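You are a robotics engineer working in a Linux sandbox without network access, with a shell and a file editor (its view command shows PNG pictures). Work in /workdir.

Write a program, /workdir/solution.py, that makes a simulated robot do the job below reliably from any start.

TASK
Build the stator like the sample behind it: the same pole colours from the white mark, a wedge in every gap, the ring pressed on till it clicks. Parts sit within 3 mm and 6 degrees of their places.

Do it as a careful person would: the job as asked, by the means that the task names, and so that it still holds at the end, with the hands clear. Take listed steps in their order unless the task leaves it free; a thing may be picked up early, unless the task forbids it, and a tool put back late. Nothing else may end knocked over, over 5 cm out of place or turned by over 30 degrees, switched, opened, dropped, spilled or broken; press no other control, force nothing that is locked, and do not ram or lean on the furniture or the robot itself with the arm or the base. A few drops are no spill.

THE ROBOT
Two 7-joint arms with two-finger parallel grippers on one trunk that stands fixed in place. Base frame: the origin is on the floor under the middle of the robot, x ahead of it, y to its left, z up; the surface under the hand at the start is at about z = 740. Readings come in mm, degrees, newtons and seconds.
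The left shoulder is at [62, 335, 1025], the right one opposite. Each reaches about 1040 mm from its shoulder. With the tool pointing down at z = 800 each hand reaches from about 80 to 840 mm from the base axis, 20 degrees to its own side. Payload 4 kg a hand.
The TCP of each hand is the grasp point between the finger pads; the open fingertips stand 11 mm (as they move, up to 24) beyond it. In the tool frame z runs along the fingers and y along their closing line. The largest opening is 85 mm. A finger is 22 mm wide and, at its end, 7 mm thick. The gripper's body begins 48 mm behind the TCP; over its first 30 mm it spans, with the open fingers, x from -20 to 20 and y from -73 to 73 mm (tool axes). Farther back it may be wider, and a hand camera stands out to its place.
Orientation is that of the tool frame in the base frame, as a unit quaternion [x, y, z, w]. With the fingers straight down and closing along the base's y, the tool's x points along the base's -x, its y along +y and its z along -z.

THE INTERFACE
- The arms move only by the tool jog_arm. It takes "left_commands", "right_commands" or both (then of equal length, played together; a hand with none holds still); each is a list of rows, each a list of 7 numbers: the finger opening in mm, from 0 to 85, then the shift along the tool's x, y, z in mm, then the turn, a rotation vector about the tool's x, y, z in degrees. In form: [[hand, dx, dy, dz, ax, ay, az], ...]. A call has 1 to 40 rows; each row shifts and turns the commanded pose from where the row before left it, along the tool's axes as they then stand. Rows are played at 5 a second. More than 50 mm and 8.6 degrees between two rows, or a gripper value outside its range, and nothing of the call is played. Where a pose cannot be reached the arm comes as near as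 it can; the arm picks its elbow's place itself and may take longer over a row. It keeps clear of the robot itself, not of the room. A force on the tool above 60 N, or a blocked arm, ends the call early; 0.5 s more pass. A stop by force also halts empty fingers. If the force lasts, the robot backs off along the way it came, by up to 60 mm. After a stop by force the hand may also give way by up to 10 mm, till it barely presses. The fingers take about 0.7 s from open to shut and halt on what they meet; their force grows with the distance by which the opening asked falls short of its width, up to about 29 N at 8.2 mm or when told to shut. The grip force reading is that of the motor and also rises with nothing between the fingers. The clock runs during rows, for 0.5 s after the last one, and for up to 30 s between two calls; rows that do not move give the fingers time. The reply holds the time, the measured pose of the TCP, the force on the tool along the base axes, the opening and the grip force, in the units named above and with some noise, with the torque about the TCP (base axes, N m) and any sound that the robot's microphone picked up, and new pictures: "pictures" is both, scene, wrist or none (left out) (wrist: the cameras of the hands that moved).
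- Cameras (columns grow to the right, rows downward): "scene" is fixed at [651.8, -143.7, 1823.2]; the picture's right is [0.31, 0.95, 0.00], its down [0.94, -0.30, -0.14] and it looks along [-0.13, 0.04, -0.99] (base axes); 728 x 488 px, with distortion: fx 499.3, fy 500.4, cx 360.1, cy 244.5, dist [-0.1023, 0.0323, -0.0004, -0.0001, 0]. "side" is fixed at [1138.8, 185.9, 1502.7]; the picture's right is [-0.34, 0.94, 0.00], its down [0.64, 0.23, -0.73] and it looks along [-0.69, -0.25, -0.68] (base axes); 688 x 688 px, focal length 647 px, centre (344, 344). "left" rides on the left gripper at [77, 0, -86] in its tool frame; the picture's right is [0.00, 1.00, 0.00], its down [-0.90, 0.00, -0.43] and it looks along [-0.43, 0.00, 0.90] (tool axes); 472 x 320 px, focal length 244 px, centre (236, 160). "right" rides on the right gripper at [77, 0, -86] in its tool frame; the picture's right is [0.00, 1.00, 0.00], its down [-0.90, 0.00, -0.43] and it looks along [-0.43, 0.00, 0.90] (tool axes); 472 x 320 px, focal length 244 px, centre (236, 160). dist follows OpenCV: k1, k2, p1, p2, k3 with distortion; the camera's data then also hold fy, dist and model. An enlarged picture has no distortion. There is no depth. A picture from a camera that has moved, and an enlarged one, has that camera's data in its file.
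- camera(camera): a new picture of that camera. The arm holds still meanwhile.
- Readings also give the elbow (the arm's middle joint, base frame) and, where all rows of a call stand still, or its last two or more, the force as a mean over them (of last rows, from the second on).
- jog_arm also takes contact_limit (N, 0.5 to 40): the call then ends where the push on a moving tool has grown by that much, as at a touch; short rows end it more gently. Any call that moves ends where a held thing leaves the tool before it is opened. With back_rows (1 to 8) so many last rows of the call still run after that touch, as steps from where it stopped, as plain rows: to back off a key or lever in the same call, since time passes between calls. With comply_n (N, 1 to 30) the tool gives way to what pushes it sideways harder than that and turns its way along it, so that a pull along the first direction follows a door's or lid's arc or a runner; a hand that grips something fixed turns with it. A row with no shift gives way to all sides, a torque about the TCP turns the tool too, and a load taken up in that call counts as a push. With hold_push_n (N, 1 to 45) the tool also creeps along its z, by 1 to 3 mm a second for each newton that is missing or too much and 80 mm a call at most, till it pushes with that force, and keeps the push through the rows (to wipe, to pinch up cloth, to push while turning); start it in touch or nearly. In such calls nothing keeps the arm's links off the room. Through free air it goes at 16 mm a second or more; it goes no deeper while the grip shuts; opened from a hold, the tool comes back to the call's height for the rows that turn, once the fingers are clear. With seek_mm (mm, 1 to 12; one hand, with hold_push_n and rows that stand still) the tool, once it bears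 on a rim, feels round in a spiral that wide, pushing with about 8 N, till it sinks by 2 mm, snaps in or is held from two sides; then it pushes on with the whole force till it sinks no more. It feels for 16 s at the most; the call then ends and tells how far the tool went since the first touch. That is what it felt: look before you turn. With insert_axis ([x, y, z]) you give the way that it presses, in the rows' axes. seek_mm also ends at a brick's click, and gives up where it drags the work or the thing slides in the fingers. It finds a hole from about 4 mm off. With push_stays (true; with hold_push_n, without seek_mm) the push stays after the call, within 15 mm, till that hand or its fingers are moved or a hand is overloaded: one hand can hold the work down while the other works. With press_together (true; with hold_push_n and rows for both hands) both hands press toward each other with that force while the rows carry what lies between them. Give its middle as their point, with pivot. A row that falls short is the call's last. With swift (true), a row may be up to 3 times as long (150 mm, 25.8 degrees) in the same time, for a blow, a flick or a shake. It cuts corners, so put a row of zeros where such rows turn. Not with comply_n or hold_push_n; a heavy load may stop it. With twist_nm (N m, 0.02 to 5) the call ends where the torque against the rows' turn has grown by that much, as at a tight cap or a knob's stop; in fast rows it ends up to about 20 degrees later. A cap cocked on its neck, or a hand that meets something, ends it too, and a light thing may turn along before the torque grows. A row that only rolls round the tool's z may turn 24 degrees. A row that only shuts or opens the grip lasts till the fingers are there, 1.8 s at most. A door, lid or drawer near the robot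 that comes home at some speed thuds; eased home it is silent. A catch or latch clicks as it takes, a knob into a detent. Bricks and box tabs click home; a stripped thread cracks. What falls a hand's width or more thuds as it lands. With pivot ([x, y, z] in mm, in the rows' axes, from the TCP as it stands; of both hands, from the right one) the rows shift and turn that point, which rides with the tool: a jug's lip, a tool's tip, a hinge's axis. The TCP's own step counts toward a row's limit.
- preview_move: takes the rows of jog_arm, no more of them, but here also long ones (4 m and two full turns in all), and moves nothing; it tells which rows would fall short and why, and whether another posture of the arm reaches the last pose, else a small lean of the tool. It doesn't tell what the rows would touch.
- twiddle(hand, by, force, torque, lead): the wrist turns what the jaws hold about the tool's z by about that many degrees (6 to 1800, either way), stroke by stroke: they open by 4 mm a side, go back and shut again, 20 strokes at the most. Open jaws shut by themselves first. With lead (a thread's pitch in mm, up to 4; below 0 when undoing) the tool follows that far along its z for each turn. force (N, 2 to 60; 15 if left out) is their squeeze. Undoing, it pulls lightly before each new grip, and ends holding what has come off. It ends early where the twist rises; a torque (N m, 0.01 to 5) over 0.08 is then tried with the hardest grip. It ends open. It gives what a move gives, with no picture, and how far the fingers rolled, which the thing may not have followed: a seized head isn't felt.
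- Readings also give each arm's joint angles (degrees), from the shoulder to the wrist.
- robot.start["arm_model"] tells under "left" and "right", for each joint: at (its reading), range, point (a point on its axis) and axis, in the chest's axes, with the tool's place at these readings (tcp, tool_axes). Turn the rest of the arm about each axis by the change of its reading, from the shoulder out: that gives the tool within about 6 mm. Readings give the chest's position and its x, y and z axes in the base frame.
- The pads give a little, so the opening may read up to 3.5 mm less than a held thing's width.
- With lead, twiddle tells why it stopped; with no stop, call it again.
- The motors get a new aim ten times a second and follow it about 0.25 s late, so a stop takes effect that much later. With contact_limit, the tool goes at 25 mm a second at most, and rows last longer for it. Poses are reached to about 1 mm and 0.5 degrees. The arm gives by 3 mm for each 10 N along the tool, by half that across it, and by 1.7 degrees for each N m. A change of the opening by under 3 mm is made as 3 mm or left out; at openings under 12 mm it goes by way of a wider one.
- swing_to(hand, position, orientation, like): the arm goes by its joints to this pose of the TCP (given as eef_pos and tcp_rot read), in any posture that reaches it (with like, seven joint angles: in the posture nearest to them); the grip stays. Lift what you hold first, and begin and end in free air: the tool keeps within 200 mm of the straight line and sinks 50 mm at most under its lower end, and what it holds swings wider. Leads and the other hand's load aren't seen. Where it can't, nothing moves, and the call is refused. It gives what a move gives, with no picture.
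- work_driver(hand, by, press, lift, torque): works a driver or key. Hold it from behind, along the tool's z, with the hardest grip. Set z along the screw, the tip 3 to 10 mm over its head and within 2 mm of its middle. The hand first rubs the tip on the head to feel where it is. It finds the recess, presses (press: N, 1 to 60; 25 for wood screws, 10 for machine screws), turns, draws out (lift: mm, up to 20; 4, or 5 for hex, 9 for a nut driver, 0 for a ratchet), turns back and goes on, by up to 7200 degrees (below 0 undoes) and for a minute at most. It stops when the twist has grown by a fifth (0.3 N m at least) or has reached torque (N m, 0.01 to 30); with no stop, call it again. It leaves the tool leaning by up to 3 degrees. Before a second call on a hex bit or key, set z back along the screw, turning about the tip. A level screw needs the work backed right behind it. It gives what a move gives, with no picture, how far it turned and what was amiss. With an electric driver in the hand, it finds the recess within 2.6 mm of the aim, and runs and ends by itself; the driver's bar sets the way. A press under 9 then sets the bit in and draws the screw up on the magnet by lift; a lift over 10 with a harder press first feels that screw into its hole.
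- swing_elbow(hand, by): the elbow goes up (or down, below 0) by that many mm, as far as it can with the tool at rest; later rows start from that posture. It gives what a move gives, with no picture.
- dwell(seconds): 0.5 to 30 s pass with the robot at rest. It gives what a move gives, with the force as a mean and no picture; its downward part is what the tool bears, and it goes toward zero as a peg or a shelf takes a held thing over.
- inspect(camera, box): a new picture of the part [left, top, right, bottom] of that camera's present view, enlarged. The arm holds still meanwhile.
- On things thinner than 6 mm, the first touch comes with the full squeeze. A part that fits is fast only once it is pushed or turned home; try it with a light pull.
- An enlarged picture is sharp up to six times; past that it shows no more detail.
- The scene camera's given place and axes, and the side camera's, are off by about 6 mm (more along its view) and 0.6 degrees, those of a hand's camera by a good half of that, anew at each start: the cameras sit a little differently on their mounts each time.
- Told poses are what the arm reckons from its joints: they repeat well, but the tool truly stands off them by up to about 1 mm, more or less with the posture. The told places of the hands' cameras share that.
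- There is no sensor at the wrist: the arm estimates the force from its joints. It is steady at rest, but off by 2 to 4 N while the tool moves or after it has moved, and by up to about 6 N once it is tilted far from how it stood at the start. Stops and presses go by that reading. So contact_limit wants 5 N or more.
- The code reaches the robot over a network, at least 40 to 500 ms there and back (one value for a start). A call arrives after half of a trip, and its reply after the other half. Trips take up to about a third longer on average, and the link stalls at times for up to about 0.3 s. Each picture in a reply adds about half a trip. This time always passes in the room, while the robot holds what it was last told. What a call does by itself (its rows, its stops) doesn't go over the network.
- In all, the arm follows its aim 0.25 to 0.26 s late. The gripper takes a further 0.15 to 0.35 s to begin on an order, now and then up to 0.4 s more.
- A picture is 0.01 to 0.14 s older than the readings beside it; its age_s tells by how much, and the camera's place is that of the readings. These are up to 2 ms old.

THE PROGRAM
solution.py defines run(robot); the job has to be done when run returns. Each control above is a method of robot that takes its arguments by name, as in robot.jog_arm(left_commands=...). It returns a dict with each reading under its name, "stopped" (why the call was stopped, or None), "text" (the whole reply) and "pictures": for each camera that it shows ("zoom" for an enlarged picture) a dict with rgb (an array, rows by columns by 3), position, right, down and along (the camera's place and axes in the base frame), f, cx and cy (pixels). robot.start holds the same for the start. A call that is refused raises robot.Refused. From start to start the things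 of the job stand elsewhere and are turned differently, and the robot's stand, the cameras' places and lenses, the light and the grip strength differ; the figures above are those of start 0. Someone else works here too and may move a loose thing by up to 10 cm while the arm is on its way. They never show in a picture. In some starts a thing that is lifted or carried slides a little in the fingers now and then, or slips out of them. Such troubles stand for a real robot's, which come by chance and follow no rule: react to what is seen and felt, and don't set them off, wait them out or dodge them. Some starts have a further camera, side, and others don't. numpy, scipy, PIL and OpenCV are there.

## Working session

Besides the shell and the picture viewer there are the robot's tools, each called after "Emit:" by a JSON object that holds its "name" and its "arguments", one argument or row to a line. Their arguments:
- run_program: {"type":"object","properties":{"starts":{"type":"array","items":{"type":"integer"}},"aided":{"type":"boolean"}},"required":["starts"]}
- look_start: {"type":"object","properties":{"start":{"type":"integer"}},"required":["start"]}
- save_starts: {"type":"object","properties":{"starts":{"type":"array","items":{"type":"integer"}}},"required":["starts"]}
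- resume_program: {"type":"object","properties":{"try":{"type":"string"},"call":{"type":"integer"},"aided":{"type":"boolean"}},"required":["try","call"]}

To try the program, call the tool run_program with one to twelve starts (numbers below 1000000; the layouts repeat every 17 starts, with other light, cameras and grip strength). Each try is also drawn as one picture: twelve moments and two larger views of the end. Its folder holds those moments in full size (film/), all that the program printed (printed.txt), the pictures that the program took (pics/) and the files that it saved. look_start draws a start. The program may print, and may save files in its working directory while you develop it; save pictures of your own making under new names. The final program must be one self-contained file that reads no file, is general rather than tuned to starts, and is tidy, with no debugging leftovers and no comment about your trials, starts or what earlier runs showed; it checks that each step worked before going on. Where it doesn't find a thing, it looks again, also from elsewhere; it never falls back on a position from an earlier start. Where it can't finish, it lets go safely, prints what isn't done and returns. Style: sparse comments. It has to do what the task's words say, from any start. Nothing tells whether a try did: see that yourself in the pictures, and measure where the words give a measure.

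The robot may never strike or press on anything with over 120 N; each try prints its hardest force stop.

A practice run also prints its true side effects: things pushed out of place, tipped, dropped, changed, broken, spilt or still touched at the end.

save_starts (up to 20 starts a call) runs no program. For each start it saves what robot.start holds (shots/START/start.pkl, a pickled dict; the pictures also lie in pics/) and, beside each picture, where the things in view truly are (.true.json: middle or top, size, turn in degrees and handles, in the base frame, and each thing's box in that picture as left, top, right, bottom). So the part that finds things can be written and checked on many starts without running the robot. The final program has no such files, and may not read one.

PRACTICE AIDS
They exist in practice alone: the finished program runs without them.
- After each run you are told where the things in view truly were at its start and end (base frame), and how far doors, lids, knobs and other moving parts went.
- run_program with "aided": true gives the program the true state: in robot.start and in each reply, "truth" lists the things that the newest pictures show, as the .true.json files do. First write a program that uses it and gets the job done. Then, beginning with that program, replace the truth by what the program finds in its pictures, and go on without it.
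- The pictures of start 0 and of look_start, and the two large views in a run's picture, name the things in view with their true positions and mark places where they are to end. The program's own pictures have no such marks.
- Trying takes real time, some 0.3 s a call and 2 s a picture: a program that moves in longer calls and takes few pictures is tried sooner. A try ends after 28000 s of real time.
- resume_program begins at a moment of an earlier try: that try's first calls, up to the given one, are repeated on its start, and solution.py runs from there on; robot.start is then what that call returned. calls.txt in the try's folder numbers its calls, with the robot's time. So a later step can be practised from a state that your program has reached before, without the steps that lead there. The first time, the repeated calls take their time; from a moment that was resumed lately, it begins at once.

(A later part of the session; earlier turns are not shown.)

```bash
cd /workdir; cat src/a_geom.py src/b_vision.py
```

```text
"""Builds a six-pole stator after the sample: poles, wedges, locking ring. Units: mm, degrees, N."""
import functools
import itertools

import cv2
import numpy as np
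from scipy.ndimage import gaussian_filter1d
from scipy.spatial import ConvexHull
from scipy.spatial.transform import Rotation

TABLE_Z = 740.0
SAFE_Z = TABLE_Z + 84     # above all loose parts and the seated poles
RIM = 67.0            # top of the housing over the table
POLE_H, POLE_W, POLE_T = 66.0, 36.6, 24.8
CORE_LOW, CORE_TOP = 13.0, 53.0
WEDGE_H, WEDGE_L = 52.0, 26.4
RING_OUT, RING_IN, RING_H, SKIRT = 80.2, 62.8, 12.5, 7.0
TAB_R, TAB_T, TAB_W, TAB_TOP = 71.5, 14.0, 22.0, 30.5
BORE, HOUSING_R = 60.0, 76.2
POLE_R, WEDGE_R = 47.0, 53.6      # seats, from the housing's axis
PLATE_W, PLATE_H = 98.0, 12.0     # half width and height of the housing's base
RING_SEAT = 5.8                   # foot of the seated ring under the housing's top
UP = np.array([0.0, 0.0, 1.0])


class Trouble(Exception):
    """A step did not work out."""


# ---------------------------------------------------------------- frames

def frame(p=(0, 0, 0), turn=(0, 0, 0)):
    T = np.eye(4)
    T[:3, :3] = Rotation.from_rotvec(turn, degrees=True).as_matrix()
    T[:3, 3] = p
    return T


def spin(yaw, p=(0, 0, 0)):
    return frame(p, (0, 0, yaw))


def lying(roll, yaw):
    """A part's z level along the yaw, with its side at the bearing `roll` down."""
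    return spin(yaw) @ frame(turn=(0, 90, 0)) @ spin(-roll)


def inv(T):
    return np.linalg.inv(T)


def carry(T, points):
    return np.asarray(points, float) @ T[:3, :3].T + T[:3, 3]


def shifted(T, by):
    return frame(by) @ T


def raised(T, dz):
    return frame((0, 0, dz)) @ T


def at_height(T, z):
    return raised(T, z - T[2, 3])


def turn_of(T):
    return Rotation.from_matrix(T[:3, :3]).as_rotvec(degrees=True)


def yaw_of(T):
    return np.degrees(np.arctan2(T[1, 0], T[0, 0]))


def tilt_of(T):
    return np.degrees(np.arccos(min(1.0, abs(T[2, 2]))))


def upright(T):
    return bool(tilt_of(T) < 6)


def wrap(angle, period=360):
    return (angle + period / 2) % period - period / 2


def unit(v):
    return v / (np.linalg.norm(v, axis=-1, keepdims=True) + 1e-12)


def heading(angle):
    a = np.radians(angle)
    return np.stack([np.cos(a), np.sin(a), 0 * a], -1)


def bearing(v):
    return np.degrees(np.arctan2(v[1], v[0]))


def apart(a, b):
    return np.hypot(a[0] - b[0], a[1] - b[1])


def gap(A, B):
    """Distance and angle between two frames."""
    return np.linalg.norm(A[:3, 3] - B[:3, 3]), np.linalg.norm(turn_of(inv(A) @ B))


# ---------------------------------------------------------------- shapes

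def prism(outline, low, high, axis=2):
    return np.vstack([np.insert(np.array(outline, float), axis, h, axis=1) for h in (low, high)])


def block(x, y, z):
    return prism([(x[0], y[0]), (x[1], y[0]), (x[1], y[1]), (x[0], y[1])], *z)


def rounded(inset, radius, angles=(0, 45, 90)):
    w, h = POLE_W / 2 - inset - radius, POLE_H / 2 - inset - radius
    return np.array([heading(90.0 * k + a)[:2] * radius + (sx * w, sy * h + POLE_H / 2)
                     for k, (sx, sy) in enumerate([(1, 1), (-1, 1), (-1, -1), (1, -1)]) for a in angles])


def grown(outline, by):
    edge = unit(np.roll(outline, -1, 0) - outline)
    n = edge[:, ::-1] * (1, -1)
    m = np.roll(n, 1, 0)
    return outline + by * (n + m) / (1 + (n * m).sum(1))[:, None]


def loop(points):
    return list(zip(points, np.roll(points, -1, 0)))


def prism_edges(solid, shortest=0.0):
    low, high = np.split(solid, 2)
    return [e for e in loop(low) + loop(high) + list(zip(low, high)) if np.linalg.norm(e[1] - e[0]) > shortest]


def circle(radius, z, step=5.0):
    return heading(np.arange(0, 360, step)) * radius + (0, 0, z)


class Shape:
    """Convex solids (each coloured or not) and points along the edges that show in a picture.

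    Contours are (point, tangent, normal) on round faces, which show only where the view grazes them."""

    def __init__(self, solids, edges=(), contours=(), coloured=None, spacing=2.5):
        self.solids = solids
        self.coloured = coloured or [True] * len(solids)
        self.planes = [np.unique(ConvexHull(s).equations.round(6), axis=0) for s in solids]
        self.corners = np.vstack(solids)
        self.middle = self.corners.mean(0)
        self.radius = np.linalg.norm(self.corners - self.middle, axis=1).max()
        self.turnover = frame((0, 0, self.corners[:, 2].max()), (180, 0, 0))
        marks = list(contours)
        for a, b in edges:
            n = max(1, int(np.linalg.norm(b - a) / spacing))
            marks += [(a + (0.08 + 0.84 * (i + 0.5) / n) * (b - a), unit(b - a), np.zeros(3)) for i in range(n)]
        self.points, self.tangents, self.normals = np.reshape(marks, (-1, 3, 3)).transpose(1, 0, 2)

    def facing(self, T, eye):
        """Which of its edge points show from the eye."""
        rays = unit(self.points - carry(inv(T), eye))
        seen = (abs((rays * self.tangents).sum(1)) < 0.965) & (abs((rays * self.normals).sum(1)) < 0.13)
        seen[seen] = ~self.hides(T, eye, carry(T, self.points[seen]))
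        return seen

    def hides(self, T, eye, points, margin=-0.15):
        back = inv(T)
        points, eye = carry(back, points), carry(back, eye)
        hidden = np.zeros(len(points), bool)
        for planes in self.planes:
            start = points @ planes[:, :3].T + planes[:, 3] - margin
            slope = (eye - points) @ planes[:, :3].T + 1e-9
            t = -start / slope
            hidden |= np.where(slope < 0, t, 0).max(1) < np.where(slope > 0, t, 1).min(1)
        return hidden

    def distance(self, T, points):
        """About how near the points come to it; below 0 inside."""
        points = carry(inv(T), points)
        points = points[np.linalg.norm(points - self.middle, axis=1) < self.radius + 10]
        return min((points @ p[:, :3].T + p[:, 3]).max(1).min() for p in self.planes) if len(points) else np.inf

    def centre(self, T):
        return carry(T, self.middle)

    def foot(self, T):
        return carry(T, self.corners)[:, 2].min()

    def placed(self, T, place, floor):
        """T, shifted so that it rests on the floor with its middle over the place."""
        return shifted(T, (*(np.asarray(place)[:2] - self.centre(T)[:2]), floor - self.foot(T)))

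    def end_up(self, T):
        return T if T[2, 2] > 0 else T @ self.turnover


def pole_shape():
    t = POLE_T / 2
    flanges = [prism(rounded(0.25, 2.9), s * (t - 3), s * t, 0) for s in (1, -1)]
    band = prism(rounded(0.8, 8), -3.1, 3.1, 0)
    coil = prism(rounded(1.8, 6), 3 - t, t - 3, 0)
    tail = prism([(t, -4.25), (t + 7.35, -8), (t + 7.35, 8), (t, 4.25)], CORE_LOW, CORE_TOP)
    shoes = [prism([(-t, 0), (-t, s * 13.1), (-t - 7.4, s * 13.1), (-t - 4.6, s * 5), (-t - 4.3, 0)], CORE_LOW, CORE_TOP)
             for s in (1, -1)]
    edges = [e for s in flanges + [band] for e in prism_edges(s, 12)] + prism_edges(tail)
    edges += [e for s in shoes for e in prism_edges(s) if min(abs(e[0][1]), abs(e[1][1])) > 13]
    angles = np.arange(7.5, 90, 15)
    contours = [((x, *p), (1, 0, 0), (0, *n))
                for inset, radius, across in [(0.25, 2.9, (1 - t, 2 - t, t - 2, t - 1)), (0.8, 8, (-1.5, 0, 1.5))] for x in across
                for p, n in zip(rounded(inset, radius, angles), rounded(-1, 1, angles) - rounded(0, 0, angles))]
    return Shape(flanges + [coil, tail] + shoes, edges, contours, [True] * 3 + [False] * 3)


def wedge_shape():
    h = WEDGE_L / 2
    outline = np.array([(-h, -1.64), (7.24, -13.36), (h, -3.3), (h, 3.3), (7.24, 13.36), (-h, 1.64)])
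    body, ends = prism(outline, 1.4, WEDGE_H - 1.4), prism(grown(outline, -1.25), 0, WEDGE_H)
    return Shape([np.vstack([body, ends])], prism_edges(body) + loop(ends[:6]) + loop(ends[6:]), spacing=1.5)


def ring_shape(sides=(1, -1)):
    arcs = [np.vstack([heading(np.array([a, a + 15.0])) * r + (0, 0, z)
                       for r, z in [(RING_IN + 0.5, SKIRT), (RING_IN + 0.5, RING_H), (RING_OUT - 1, RING_H),
                                    (RING_OUT, RING_H - 1), (RING_OUT, 0), (HOUSING_R, 0)]])
            for a in range(0, 360, 15)]
    tabs = [block((s * TAB_R - 6.8, s * TAB_R + 6.8), (-10.6, 10.6), (RING_H, TAB_TOP - 0.7)) for s in sides]
    rims = [(RING_OUT, 0), (RING_OUT, RING_H - 1.1), (RING_IN, RING_H - 0.6), (RING_IN, SKIRT)]
    edges = [e for r, z in rims for e in loop(circle(r, z, 3))]
    return Shape(arcs + tabs, edges + [e for t in tabs for e in prism_edges(t)[4:]])


def housing_shape():
    """Origin in the middle of its top, x towards a slot."""
    corner = BORE * np.tan(np.pi / 6)
    side = np.array([(BORE, -corner, 0), (BORE, -5.05, 0), (67.25, -8.25, 0), (67.25, 8.25, 0), (BORE, 5.05, 0)])
    bore = np.vstack([carry(spin(60 * k), side) for k in range(6)])[:, :2]
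    wall, top = prism(bore, -40, -1.5), prism(grown(bore, 1.35), 0, 0)[:30]
    edges = loop(top) + loop(wall[30:]) + [e for i, e in enumerate(loop(wall[:30])) if i % 5 in (0, 4)]
    edges += [(wall[i], wall[i + 30]) for i in range(30) if i % 5 in (1, 4)]
    edges += loop(circle(HOUSING_R - 1.4, 0, 3)) + loop(circle(HOUSING_R, -1.4, 3))
    solids = []
    for k in range(6):
        for s in (1, -1):
            plan = np.array([(BORE, 5.05), (67.25, 8.25), (67.25, 0), (76, 0), (73.5, 19.7), (65.8, 38), (BORE, corner)])
            for part in (plan[[0, 1, 4, 5, 6]], plan[[1, 2, 3, 4]]):
                solids.append(carry(spin(60 * k), prism(part * (1, s), -40, -1.5)))
    return Shape(solids, edges)


def base_shape():
    """The housing's plate, bolts and collar, in its frame."""
    low, top = -RIM, PLATE_H - RIM
    bolts = [block((x - 7, x + 7), (y - 7, y + 7), (top, top + 7)) for x in (-88.5, 88.5) for y in (-88.5, 88.5)]
    collar = [prism([heading(a + d)[:2] * r for d in (0, 30.0) for r in (66, 86)], top, top + 20) for a in range(0, 360, 30)]
    return Shape([block((-PLATE_W, PLATE_W), (-PLATE_W, PLATE_W), (low, top))] + bolts + collar)


def hand_shape(opening):
    """Fingers and knuckles in the tool frame."""
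    w, tip = opening / 2, fingertip(opening)
    return Shape([block((-x, x), (s * y0, s * y1), z) for s in (1, -1) for x, y0, y1, z in
                  [(11, w, w + 7.5, (tip - 38, tip)), (14, w + 2, w + 22, (-40, tip - 24)), (20, w, 73, (-48, tip - 48)),
                   (20, 0, 73, (-80, -46))]])


def fingertip(opening):
    """How far the fingertips stand beyond the TCP."""
    return np.interp(opening, [0, 25, 45, 65, 85], [24, 23.3, 21.3, 17.4, 11])


POLE, WEDGE, RING, HOUSING, BASE = pole_shape(), wedge_shape(), ring_shape(), housing_shape(), base_shape()
CORE, HOOP = Shape(POLE.solids[3:]), ring_shape(sides=())


# ---------------------------------------------------------------- pictures

class View:
    def __init__(self, picture, mount=np.eye(4)):
        self.rgb = picture['rgb']
        self.f, self.centre = picture['f'], np.array([picture['cx'], picture['cy']])
        u, _, v = np.linalg.svd(np.array([picture['right'], picture['down'], picture['along']]).T)
        self.told = frame(picture['position'])
        self.told[:3, :3] = u @ v
        self.T = self.told @ mount
        self.tone = np.sqrt(self.rgb.astype(np.float32))
        self.screens = []     # (shape, pose) of what may stand in the way

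    @property
    def eye(self):
        return self.T[:3, 3]

    def project(self, points):
        d = (np.asarray(points, float) - self.eye) @ self.T[:3, :3]
        return self.f * d[..., :2] / np.maximum(d[..., 2:], 1) + self.centre

    def scale(self, points):
        return self.f / np.maximum((np.asarray(points, float) - self.eye) @ self.T[:3, 2], 1)

    def ray(self, uv):
        d = (np.asarray(uv, float) - self.centre) / self.f
        return np.concatenate([d, np.ones_like(d[..., :1])], -1) @ self.T[:3, :3].T

    def ground(self, uv, z):
        d = self.ray(uv)
        return self.eye + d * ((z - self.eye[2]) / d[..., 2:])

    def inside(self, uv, margin=3):
        return ((uv > margin) & (uv < np.array(self.rgb.shape[1::-1]) - margin)).all(-1)

    def shows(self, points, screens=()):
        seen = self.inside(self.project(points))
        for shape, T in list(screens) + self.screens:
            seen[seen] = ~shape.hides(T, self.eye, points[seen], 0.5)
        return seen

    def edges(self, points, tangents, spread):
        """For each point, the plane through the eye and the nearest picture edge, and that edge's strength."""
        uv, scale = self.project(points), self.scale(points)
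        along = unit(self.project(points + tangents) - uv)
        across = along[:, ::-1] * (1, -1)
        sigma = np.maximum(spread * scale, 0.8)
        reach = int(2.5 * sigma.max() + 3)
        k = np.arange(-reach, reach + 0.1, 0.5)
        strip = uv[:, None] + across[:, None] * k[:, None]
        profile = sum(sample(self.tone, strip + along[:, None] * s, cv2.INTER_CUBIC) for s in (-1.5, 0, 1.5)) / 3
        g = 2 * np.linalg.norm(gaussian_filter1d(profile, 1.2, axis=1, order=1), axis=2)
        peak = (g >= np.roll(g, 1, 1)) & (g > np.roll(g, -1, 1))
        peak[:, :2] = peak[:, -2:] = False
        merit = peak * np.minimum(g, 0.5) * np.exp(-0.5 * (k / sigma[:, None]) ** 2)
        rows, i = np.arange(len(uv)), merit.argmax(1).clip(1, len(k) - 2)
        a, b, c = g[rows, i - 1], g[rows, i], g[rows, i + 1]
        hit = uv + across * (k[i] + (0.25 * (a - c) / (a - 2 * b + c - 1e-9)).clip(-0.5, 0.5))[:, None]
        return unit(np.cross(self.ray(hit), self.ray(hit + along))), np.minimum(b * peak[rows, i] / 0.4, 1)


def sample(image, uv, how=cv2.INTER_LINEAR):
    uv = (uv - 0.5).astype(np.float32)
    flat = uv if uv.ndim == 3 else uv[:, None]
    out = cv2.remap(image, flat[..., 0], flat[..., 1], how, borderMode=cv2.BORDER_REPLICATE)
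    return out if uv.ndim == 3 else out[:, 0]


def nudge(x):
    return frame(x[:3], x[3:])


def fit(shape, T, views, loose, spreads, loose_mount=None, screens=(), axes=None):
    """Moves T, in its own or the given axes and as far as `loose` allows, till the shape's edges lie on those in the views.

    With loose_mount the camera's mounting is solved too. Returns the pose, the share of edges met and the mount."""
    start, axes = T, T if axes is None else axes
    inner = inv(axes) @ T
    prior = np.r_[loose, [1e-6] * 6 if loose_mount is None else loose_mount].astype(float) ** -2
    x = np.zeros(12)
    base = [inv(v.told) @ v.T for v in views]
    for spread in spreads:
        found = []
        for v in views:
            points, tangents = carry(T, shape.points), shape.tangents @ T[:3, :3].T
            seen = shape.facing(T, v.eye)
            seen[seen] = v.shows(points[seen], screens)
            if seen.sum() < 12:
                return start, 0.0, base[0]
            normals, strength = v.edges(points[seen], tangents[seen], spread)
            found.append((carry(inner, shape.points[seen]), normals @ v.T[:3, :3], strength))
        for _ in range(3):
            rows, errors, strengths = [], [], []
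            for v, (local, normals, strength) in zip(views, found):
                to_eye = inv(v.T) @ T @ inv(inner)
                seen, own = carry(to_eye, local), normals @ to_eye[:3, :3]
                errors.append((normals * seen).sum(1))
                rows.append(np.hstack([own, np.radians(np.cross(local, own)), -normals, -np.radians(np.cross(seen, normals))]))
                strengths.append(strength)
            J, r, s = np.vstack(rows), np.concatenate(errors), np.concatenate(strengths)
            w = s / (1 + (2 * r / spread) ** 2) / (1.5 * spread + 0.5) ** 2
            x -= np.linalg.solve(J.T @ (J * w[:, None]) + np.diag(prior), J.T @ (w * r) + prior * x)
            T = axes @ nudge(x[:6]) @ inner
            for v, mount in zip(views, base):
                v.T = v.told @ mount @ nudge(x[6:])
    tolerance = max(0.45, spreads[-1], 0.9 / views[0].scale(T[:3, 3]))
    return T, float(np.mean(s * (abs(r) < tolerance))), base[0] @ nudge(x[6:])
```

```bash
cd /workdir; cat src/b2_find.py
```

```text
# ---------------------------------------------------------------- finding things

COLOURS = ('red', 'yellow', 'blue')
# hue, its range, and the least saturation
TINTS = {'red': (0, 14, 0.42), 'yellow': (50, 14, 0.55), 'blue': (226, 22, 0.4), 'copper': (18, 15, 0.38),
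         'wedge': (84, 34, 0.135), 'far wedge': (87, 27, 0.135), 'plate': (150, 24, 0.2), 'far blue': (250, 36, 0.24)}


def shape_of(kind):
    return {'wedge': WEDGE, 'ring': RING}.get(kind, POLE)


def height_of(kind):
    return shape_of(kind).corners[:, 2].max()


def rests(kind):
    """Bearings of the sides on which a part can lie, the handiest first."""
    return (119.8, 30.6, 0) if kind == 'wedge' else (90, 180, 0, 36)


def balanced_hsv(rgb):
    image = cv2.GaussianBlur(rgb.astype(np.float32) / 255, (0, 0), 0.7)
    grey = np.ones(3, np.float32)
    for most in (0.22, 0.12):
        hsv = cv2.cvtColor(image / grey, cv2.COLOR_RGB2HSV)
        plain = image[(hsv[..., 1] < most) & (hsv[..., 2] > 0.25) & (hsv[..., 2] < 0.92)]
        if len(plain) > 0.08 * hsv[..., 0].size:
            grey = np.median(plain / plain.mean(1, keepdims=True), 0)
    return cv2.cvtColor(image / grey, cv2.COLOR_RGB2HSV)


def tint(hsv, name, ease=1.0):
    hue, span, least = TINTS[name]
    return (((span - abs(wrap(hsv[..., 0] - hue))) / 6 + 0.5).clip(0, 1)
            * ((hsv[..., 1] / (least * ease) - 1) / 0.4 + 0.5).clip(0, 1) * (hsv[..., 2] > 0.05)).astype(np.float32)


def disc(radius):
    n = int(np.ceil(radius))
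    return (np.hypot(*np.mgrid[-n:n + 1, -n:n + 1]) <= radius).astype(np.uint8)


def band_mean(image, inner, outer):
    n = int(np.ceil(outer))
    r = np.hypot(*np.mgrid[-n:n + 1, -n:n + 1])
    kernel = ((r >= inner) & (r <= outer)).astype(np.float32)
    return cv2.filter2D(image.astype(np.float32), -1, kernel / kernel.sum())


def colour_mask(view, kind, scale):
    hsv = balanced_hsv(view.rgb)
    bright = hsv[..., 2] / np.median(hsv[..., 2])
    if kind == 'wedge':
        ease = np.interp(bright, [0.4, 1, 1.3], [2.1, 0.9, 0.6]) * np.interp(view.rgb[..., 1], [230, 250], [1, 0.6])
        red, green, blue = cv2.GaussianBlur(view.rgb.astype(np.float32), (0, 0), 0.7).transpose(2, 0, 1)
        clipped = (green > 246) & (green > red - 1.5) & (abs(green - blue - 45) < 26) & (bright > 1.04)
        return np.maximum(tint(hsv, kind, ease) * ((hsv[..., 0] > 70) | (hsv[..., 1] < 0.56)), clipped)
    mask = tint(hsv, kind, np.interp(hsv[..., 2], [0.85, 1], [1, 0.5]))
    beside = cv2.dilate(mask, disc(5 * scale))
    return cv2.morphologyEx(np.maximum(mask, tint(hsv, 'copper') * beside), cv2.MORPH_CLOSE, disc(1.2 * scale))


class Stencil:
    """Where a view shows a part's colour, at about a pixel a millimetre, to lay outlines on."""

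    def __init__(self, view, kind, near, alike=()):
        self.view, self.shape = view, shape_of(kind)
        scale = float(view.scale(near))
        self.k = min(1.0, 1.2 / scale)
        self.mask = cv2.resize(colour_mask(view, kind, scale), None, fx=self.k, fy=self.k, interpolation=cv2.INTER_AREA)
        self.halo = disc(5 * scale * self.k)
        dim = cv2.resize(np.float32(view.rgb[..., 1:].min(2) < 232), self.mask.shape[::-1], interpolation=cv2.INTER_AREA)
        self.open = np.maximum(dim, self.mask > 0.5)      # what is neither hidden nor blown out
        for solid in (carry(T, s) for shape, T in view.screens for s in shape.solids):
            if np.linalg.norm(solid.mean(0) - view.eye) < np.linalg.norm(near - view.eye):
                self.fill(self.open, solid, 0)
        for solid in (carry(T, s) for T in alike for s in self.shape.solids):
            self.fill(self.open, solid, 0)
        self.mask *= self.open

    def fill(self, image, points, value):
        uv = (self.view.project(points) * self.k - 0.5).clip(-2000, 2000)
        cv2.fillConvexPoly(image, cv2.convexHull((uv * 16).astype(np.int32)), value, shift=4)

    def outline(self, T):
        image = np.zeros_like(self.mask)
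        side = (self.view.eye - T[:3, 3]) @ T[:3, 0]
        for solid, coloured in zip(self.shape.solids, self.shape.coloured):
            if coloured or side * np.sign(solid[0, 0]) > POLE_T / 2:
                self.fill(image, carry(T, solid), float(coloured))
        return image

    def overlap(self, T):
        body = self.outline(T)
        around = cv2.dilate(body, self.halo) - body
        counted = max((body * self.open).sum(), 0.4 * body.sum())
        return (body * self.mask).sum() / (counted + (around * self.mask).sum() + 20)

    def slide(self, T, radius):
        """The best overlap to be had by shifting T over the table, and that pose."""
        body = self.outline(T)
        around = cv2.dilate(body, self.halo) - body
        x, y, w, h = cv2.boundingRect((around + body).astype(np.uint8))
        if w == 0:
            return 0.0, T
        middle = self.shape.centre(T)
        n = int(radius * self.view.scale(middle) * self.k) + 1
        inner, outer, counted = (cv2.matchTemplate(np.pad(image, n)[y:y + h + 2 * n, x:x + w + 2 * n], t[y:y + h, x:x + w], cv2.TM_CCORR)
                                 for image, t in ((self.mask, body), (self.mask, around), (self.open, body)))
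        merit = inner / (np.maximum(counted, 0.7 * body.sum()) + outer + 20)
        row, col = np.unravel_index(merit.argmax(), merit.shape)
        there = self.view.ground(self.view.project(middle) + (np.array([col, row]) - n) / self.k, middle[2])
        return float(merit.max()), shifted(T, there - middle)


def first(pair):
    return pair[0]


def overlap(stencils, T):
    return sum(s.overlap(T) for s in stencils) / len(stencils)


def climb(stencils, T, axes, moves, sizes):
    """Improves the overlap by trying the moves, given in the frame `axes`, at shrinking sizes."""
    best = overlap(stencils, T)
    for size in sizes:
        steps = [axes @ nudge(s * size * np.array(m, float)) @ inv(axes) for m in moves for s in (1, -1)]
        for _ in range(6):
            before = best
            for step in steps:
                if (merit := overlap(stencils, step @ T)) > best:
                    best, T = merit, step @ T
            if best == before:
                break
    return T


def attitudes(kind):
    """The ways in which a loose pole or wedge may stand or lie."""
    return [spin(yaw) for yaw in range(0, 360, 12)] + [lying(roll, yaw) for roll in rests(kind) for yaw in range(0, 360, 15)]


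def unlike(shape, A, B):
    """Distance and angle between two poses, but for turns that leave the outline much the same."""
    turns = [np.eye(4), shape.turnover] + [spin(180), shape.turnover @ spin(180)] * (shape is POLE)
    return np.linalg.norm(shape.centre(A) - shape.centre(B)), min(gap(A @ turn, B)[1] for turn in turns)


def fit_resting(shape, T, views, spreads):
    """A fit that leaves the part resting as it does."""
    return fit(shape, T, views, [2, 2, 0.8, 0.1, 0.1, 3.5], spreads, axes=frame(shape.centre(T)))[:2]


def find_part(views, kind, near, radius, floor, alike=()):
    """The pose of a loose pole or wedge near a place, its merit, and its lead over any other attitude.

    From one view the part is taken to rest on the floor; from several it may be anywhere."""
    shape, moves = shape_of(kind), np.diag([1, 1, 1, 2.5, 2.5, 2.5])
    stencils = [Stencil(v, kind, near, alike) for v in views]
    trials = [stencils[-1].slide(shape.placed(T, near, floor), radius) for T in attitudes(kind)]
    if max(trials, key=first)[0] < 0.35:
        return None, 0.0, 0.0
    trials = [stencils[-1].slide(T, 8) for _, T in sorted(trials, key=first, reverse=True)[:60]]
    if len(views) > 1:
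        lifts = np.arange(-8, 90, 8.0)
        trials = [max(((overlap(stencils, Q), Q) for Q in along_ray(views[-1], shape, T, lifts)), key=first) for _, T in trials]
    picked, results = [], []
    for _, T in sorted(trials, key=first, reverse=True):
        if len(picked) < 7 and all(far > 20 or angle > 35 for far, angle in (unlike(shape, T, other) for other in picked)):
            picked.append(T)
    for T in picked:
        if len(views) == 1:
            T = climb(stencils, T, frame(shape.centre(T)), moves[[0, 1, 5]], (1.5, 0.7))
            T, share = fit_resting(shape, T, views, [1.5, 1, 0.6, 0.4])
        else:
            T = climb(stencils, T, frame(shape.centre(T)), moves, (4, 2, 1))
            T, share, _ = fit(shape, T, views, [2, 2, 2, 4, 4, 4], [2, 1.4, 1, 0.6, 0.4], axes=frame(shape.centre(T)))
        sunk = max(0, floor - 3 - shape.foot(T))
        results.append(((2 * overlap(stencils, T) + share) / 3 - sunk / 50, shape.end_up(T)))
    print('    found', [(round(float(m), 2), round(tilt_of(T))) for m, T in results])  #D
    merit, T = max(results, key=first)
    rivals = [m for m, other in results if unlike(shape, T, other)[1] > 25 and unlike(shape, T, other)[0] < 25]
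    if upright(T) and abs(shape.foot(T) - floor) < 4:
        T = fit_resting(shape, shape.placed(spin(yaw_of(T)), shape.centre(T), floor), views, [1, 0.6, 0.4])[0]
    elif -3 < shape.foot(T) - floor < 0:
        T = shape.placed(T, shape.centre(T), floor)
    return T, merit, merit - max(rivals, default=0)


def along_ray(view, shape, T, lifts):
    middle = shape.centre(T)
    return [shifted(T, view.ground(view.project(middle), middle[2] + lift) - middle) for lift in lifts]


def tail_evidence(view, P):
    """Near 1 if a pole's narrow tail and wide shoe show as they should at P, near -1 if swapped, 0 if the view cannot tell."""
    facing = unit(carry(inv(P), view.eye) - POLE.middle)[0]
    T = P if facing > 0 else P @ spin(180)
    points = carry(T, [(POLE_T / 2 + 0.3, y, z) for y in np.arange(-16.5, 17) for z in np.arange(2.0, 65, 2)])
    (by_tail, tail), (by_shoe, shoe) = ([CORE.hides(Q, view.eye, points, m) for m in (0.8, -0.8)] for Q in (T, T @ spin(180)))
    regions = np.array([~by_tail & ~by_shoe, tail & shoe, ~by_tail & shoe]) & view.shows(points)
    if abs(facing) < 0.35 or regions.sum(1).min() < 30:
        return 0.0
    tone = sample(view.tone, view.project(points))
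    flange, steel, strip = (np.median(tone[r] / (tone[r].mean(1, keepdims=True) + 0.1), 0) for r in regions)
    bare = (strip - steel) @ (flange - steel) / (np.sum((flange - steel) ** 2) + 1e-3)
    return float(np.sign(facing) * np.clip(2 * bare - 1, -1, 1))


def find_held(view, kind, P, hand, alike=()):
    """The pose of a part that the hand took at P and that may have slid since, and its merit."""
    shape, pads = shape_of(kind), hand @ frame((0, 0, 15))
    stencil = None if kind == 'ring' else Stencil(view, kind, carry(hand, (0, 0, 60)), alike)
    moves = [(1, 0, 0, 0, 0, 0), (0, 0, 1, 0, 0, 0), (0, 0, 0, 0, 1, 0), (1, 0, 0, 0, -1, 0), (1, 0, -1, 0, 0, 0), (0, 0.4, 0, 0, 0, 0)]
    edges = shape.facing(P, view.eye).sum()

    def refined(T, wide):
        if wide:
            T = climb([stencil], T, pads, moves, (2, 1)) if stencil else T
            T = fit(shape, T, [view], [4] * 6, [2, 1.2] if stencil else [6, 4, 3])[0]
        T, share, _ = fit(shape, T, [view], [2] * 6, [2, 1.2, 0.8, 0.5, 0.35])
        share *= min(1, shape.facing(T, view.eye).sum() / edges + 0.1)
        return ((share + stencil.overlap(T)) / 2 if stencil else share) - 0.004 * sum(gap(P, T)), T

    results = [refined(P, False)]
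    for slides in ([(0, 0, 0)], [(0, 0, -10), (0, 0, 10), (-5, 0, 0), (5, 0, 0), (0, 6, 0), (0, 0, -20), (0, 0, 20)]):
        if max(results, key=first)[0] < (0.8 if stencil else 0.6):
            results += [refined(pads @ frame((x, 0, z), (0, turn, 0)) @ inv(pads) @ P, True) for x, z, turn in slides]
    print('    held', [(round(float(m), 2), *np.round(gap(P, T), 1).tolist()) for m, T in results])  #D
    merit, T = max(results, key=first)
    return T, merit


def top_shows(view, kind, P, screens):
    """Whether the part's colour is seen where its top should be."""
    points = shape_of(kind).points
    points = carry(P, points[points[:, 2] > height_of(kind) - 1] * (0.6, 0.6, 1))
    points = points[view.shows(points, screens)]
    value = view.rgb.max(2)
    mask = colour_mask(view, kind, float(view.scale(P[:3, 3]))) * (value > 0.35 * np.median(value))
    return len(points) > 5 and sample(mask, view.project(points)).mean() > 0.15


def seek(shape, view, poses, radius, step=2.0):
    """The poses, each shifted over the table till most of the shape's edges meet edges in the view; the best first."""
    tone = cv2.GaussianBlur(view.tone, (0, 0), max(0.8, 0.6 * step * float(view.scale(poses[0][:3, 3]))))
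    gx, gy = (cv2.Sobel(tone, -1, *d) / 8 for d in ((1, 0), (0, 1)))
    tensor = np.dstack([(gx * gx).sum(2), (gx * gy).sum(2), (gy * gy).sum(2)])
    full = np.percentile(np.sqrt(tensor[..., 0] + tensor[..., 2]), 92)
    line = np.arange(-radius, radius + 0.1, step)
    shifts = np.array([(x, y, 0) for x in line for y in line if np.hypot(x, y) <= radius])
    results = []
    for T in poses:
        points = carry(T, shape.points[::2])
        seen = ~shape.hides(T, view.eye, points)
        points = points[seen]
        u, v = unit(view.project(points + shape.tangents[::2][seen] @ T[:3, :3].T) - view.project(points)).T
        uv = view.project(points + shifts[:, None])
        xx, xy, yy = np.moveaxis(sample(tensor, uv), 2, 0)
        across = np.sqrt(abs(v * v * xx - 2 * u * v * xy + u * u * yy))
        along = np.sqrt(abs(u * u * xx + 2 * u * v * xy + v * v * yy))
        merit = (((across - 1.5 * along) / full).clip(0, 1) * view.inside(uv)).mean(1)
        results.append((merit.max(), shifted(T, shifts[merit.argmax()])))
    return [T for _, T in sorted(results, key=first, reverse=True)]


def find_housing(views, guess):
    """The housing's pose, the share of its edges met, and the camera's mounting that makes the views agree."""
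    rows, places = [np.diag([0.02, 0.02, 0.5, 0.15, 0.15, 0.15])], [np.r_[guess[:3, 3] * (0.02, 0.02, 0.5), 0, 0, 0]]
    good = []
    for view in views:
        T = seek(HOUSING, view, [guess @ spin(a) for a in (-6, -3, 0, 3, 6)], 36)[0]
        T, share, _ = fit(HOUSING, T, [view], [3, 3, 4, 0.1, 0.1, 3], [3, 2, 1.2, 0.8, 0.5])
        print('   view', show(T), round(share, 2))  #D
        if share > 0.55:
            good.append((view, T))
            rows.append(np.hstack([np.eye(3), -view.T[:3, :3]]))
            places.append(T[:3, 3])
    if len(good) < 3:
        return guess, 0.0, np.eye(4)
    x = np.linalg.lstsq(np.vstack(rows), np.concatenate(places), rcond=None)[0]
    for view, _ in good:
        view.T = view.T @ frame(x[3:])
    T = guess @ spin(np.median([yaw_of(inv(guess) @ T) for _, T in good]))
    T[:3, 3] = x[:3]
    return fit(HOUSING, T, [v for v, _ in good], [3, 3, 1, 0.1, 0.1, 1], [2, 1.2, 0.8, 0.5, 0.4], [3, 3, 3, 0.4, 0.4, 0.4])


def find_level_ring(view, near, radius, z):
    T = seek(HOOP, view, [frame((near[0], near[1], z))], radius)[0]
    return fit(HOOP, T, [view], [3, 3, 1, 0.1, 0.1, 0.1], [3, 2, 1.2, 0.8])[:2]


def find_ring(views, places, radius, floor):
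    """The pose of the ring near one of the places, flat or leaning, on the table or on the housing, and its merit."""
    def rated(T, share):
        return share * min(1, 0.15 + np.mean([view.shows(carry(T, HOOP.points)).mean() for view in views])), T

    leans = [np.eye(4)] + [frame(turn=heading(float(a)) * tilt) for tilt in (8, 16, 24, 32, 40) for a in range(0, 360, 30)]
    trials = []
    for near in places:
        poses = [RING.placed(T, near, floor) for T in leans] + [RING.placed(T, near, floor + RIM) for T in leans[:25]]
        trials += seek(HOOP, views[-1], poses, radius, 4 if radius < 50 else 5)[:max(5, 14 // len(places))]
    results = [rated(*fit(HOOP, T, views, [4, 4, 5, 5, 5, 0.1], [5, 3.5, 2, 1.2, 0.8])[:2]) for T in trials]
    merit, T = max(results, key=first)
    flat = rated(*turn_ring(views, find_level_ring(views[-1], T[:3, 3], 12, floor)[0]))
    leaning = rated(*turn_ring(views, T))
    print('    rings', [(round(float(m), 2), round(tilt_of(T))) for m, T in results + [leaning, flat]])  #D
    return (flat if flat[0] > leaning[0] - 0.08 else leaning)[::-1]


def turn_ring(views, T):
    """Turns the ring's pose till its tabs are where the views show them."""
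    def cover(view, solids, pose):
        image = np.zeros(view.rgb.shape[:2], np.uint8)
        for solid in solids:
            cv2.fillConvexPoly(image, cv2.convexHull((view.project(carry(pose, solid)) * 16 - 8).astype(np.int32)), 1, shift=4)
        return image > 0

    yaws, merit = np.arange(0, 180, 1.5), 0
    for view in views:
        value = view.tone.mean(2)
        black, light = (np.median(sample(value, view.project(carry(T, circle(r, h))))) for r, h in ((TAB_R, RING_H), (45, 0)))
        dark = ((black + 0.4 * (light - black) - value) / (0.25 * abs(light - black) + 1e-3)).clip(-1, 1)
        dark[cover(view, RING.solids[:-2], T)] = 0
        for shape, pose in view.screens:
            dark[cover(view, shape.solids, pose) & ((dark > 0) | (shape is not BASE))] = 0
        merit += np.array([dark[cover(view, RING.solids[-2:], T @ spin(a))].sum() for a in yaws])
    tilt = 0.1 if tilt_of(T) < 1 else 2
    peaks = [i for i in np.argsort(-merit) if merit[i] >= max(merit[i - 1], merit[(i + 1) % len(yaws)])]
    fits = [fit(RING, T @ spin(yaws[i]), views, [1, 1, 1, tilt, tilt, 2], [1.2, 0.8, 0.5])[:2] for i in peaks[:3]]
    return max(fits, key=lambda result: result[1])


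def find_mark(view, centre, rim, angles):
    """Which of the bearings has the white mark on the wall under the rim; None if none shows it."""
    value, results = view.tone.mean(2), [(0.0, None)]
    heights = rim - np.arange(14.0, 28.0, 2)
    for angle in angles:
        spot = heading(angle) * HOUSING_R + (centre[0], centre[1], rim - 20)
        if unit(view.eye - spot) @ heading(angle) > 0.2 and view.shows(spot[None])[0]:
            wall = heading(angle + np.array([-7.5, -6, -2, 0, 2, 6, 7.5]))[:, None] * (HOUSING_R + 0.5)
            level = np.median(sample(value, view.project(wall + heights[:, None] * UP + (centre[0], centre[1], 0))), 1)
            results.append((level[2:5].min() / max(level[:2].mean(), level[5:].mean()) - 1, angle))
    contrast, angle = max(results, key=first)
    return angle if contrast > 0.15 else None


def pole_colours(view, centre, rim, angles):
    """How much of each colour shows on the pole tops at the bearings."""
    hsv = balanced_hsv(view.rgb)
    top = np.array([(POLE_R + x, y, POLE_H - CORE_TOP - 0.5) for x in (-11, -1.5, 0, 1.5, 11) for y in range(-12, 13, 3)])
    uv = view.project([carry(spin(a, (centre[0], centre[1], rim)), top) for a in angles])
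    return np.stack([sample(tint(hsv, c, np.interp(hsv[..., 2], [0.85, 1], [1, 0.6])), uv).mean(1) for c in COLOURS], 1)


class Overview:
    """The work area as the scene camera shows it, redrawn from straight above."""
    CELL = 2.5
    X, Y = np.meshgrid(np.arange(250, 1150, CELL), np.arange(-750, 700, CELL), indexing='ij')

    def __init__(self, picture):
        lens = np.array([[picture['f'], 0, picture['cx'] - 0.5], [0, picture.get('fy', picture['f']), picture['cy'] - 0.5], [0, 0, 1]])
        ideal = lens.copy()
        ideal[1, 1] = picture['f']
        self.view = View(dict(picture, rgb=cv2.undistort(picture['rgb'], lens, picture.get('dist', np.zeros(5)), None, ideal)))
        self.hsv = balanced_hsv(self.view.rgb)
        self.grey = (self.hsv[..., 1] < 0.13) & (self.hsv[..., 2] > 0.15)

    def colour(self, kind):
        return tint(self.hsv, 'far ' + kind if kind in ('blue', 'wedge') else kind)

    def plan(self, image, z):
        uv = self.view.project(np.dstack([self.X, self.Y, np.full_like(self.X, z)]))
        return sample(image.astype(np.float32), uv), self.view.inside(uv)

    def band(self, image, z, inner, outer):
        """The mean of the image between two distances from each place at height z."""
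        values, seen = self.plan(image, z)
        total, share = (band_mean(m, inner / self.CELL, outer / self.CELL) for m in (values * seen, seen))
        return total / np.maximum(share, 0.3)

    def off(self, place):
        return np.hypot(self.X - place[0], self.Y - place[1])

    def peak(self, merit, least):
        merit = merit * (np.hypot(self.X, abs(self.Y) - 330) < 1050)
        i = np.unravel_index(merit.argmax(), merit.shape)
        return np.array([self.X[i], self.Y[i]]) if merit[i] > least else None

    def housing(self):
        green = tint(self.hsv, 'plate')
        z = TABLE_Z + 20
        place = self.peak(np.minimum(self.band(green, z, 0, 50), 1.5 * self.band(green, z, 85, 110)) - 2 * self.band(green, z, 140, 170), 0.2)
        if place is None:
            return None
        return seek(HOUSING, self.view, [spin(a, (*place, TABLE_Z + RIM)) for a in range(-30, 30, 6)], 24)[0]

    def sample_stator(self, housing):
        z = TABLE_Z + RIM + 10
        masks = [self.colour(c) for c in COLOURS]
        merit = np.sort([self.band(m, z, 34, 60) for m in masks], 0)[:2].sum(0) - 0.3 * self.band(sum(masks), z, 0, 25)
        return self.peak(merit * (self.off(housing) > 150), 0.2)

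    def ring(self, others):
        value, z = np.sqrt(self.hsv[..., 2]), TABLE_Z + RING_H
        merit = 1 - self.band(value, z, 66, 77) / (np.minimum(self.band(value, z, 30, 54), self.band(value, z, 90, 104)) + 1e-3)
        merit *= (self.band(self.grey, z, 90, 130) > 0.3) & self.plan(value, z)[1]
        for place in others:
            merit *= self.off(place) > 130
        return self.peak(merit, 0.15)

    def parts(self, kind, housing, sample_place, thorough):
        """Places of compact spots of the part's colour, the clearest first."""
        if kind == 'ring':
            return [place for place in [self.ring([housing, sample_place])] if place is not None]
        mask, z = self.colour(kind), TABLE_Z + 35
        fine = self.band(mask, z, 0, 6)
        steps = (heading(np.arange(0, 180, 15.0))[:, :2] * 36 / self.CELL).round().astype(int)
        streak = np.max([np.minimum(np.roll(fine, s, (0, 1)), np.roll(fine, -s, (0, 1))) for s in steps], 0)
        merit = self.band(mask, z, 0, 14) - self.band(mask, z, 32, 44) - 0.7 * streak
        merit *= (self.band(self.grey, z, 28, 70) / 0.55).clip(0, 1) ** 2
        sign = self.X > sample_place[0] - 30      # the sample's sign has the colours of parts
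        merit *= (self.off(housing) > 85) & (self.off(sample_place) > np.where(sign, 200 - 85 * thorough, 105))
        places = []
        while len(places) < 9 and (place := self.peak(merit, 0.22)) is not None:
            places.append(place)
            merit *= self.off(place) > 36
        return places
```

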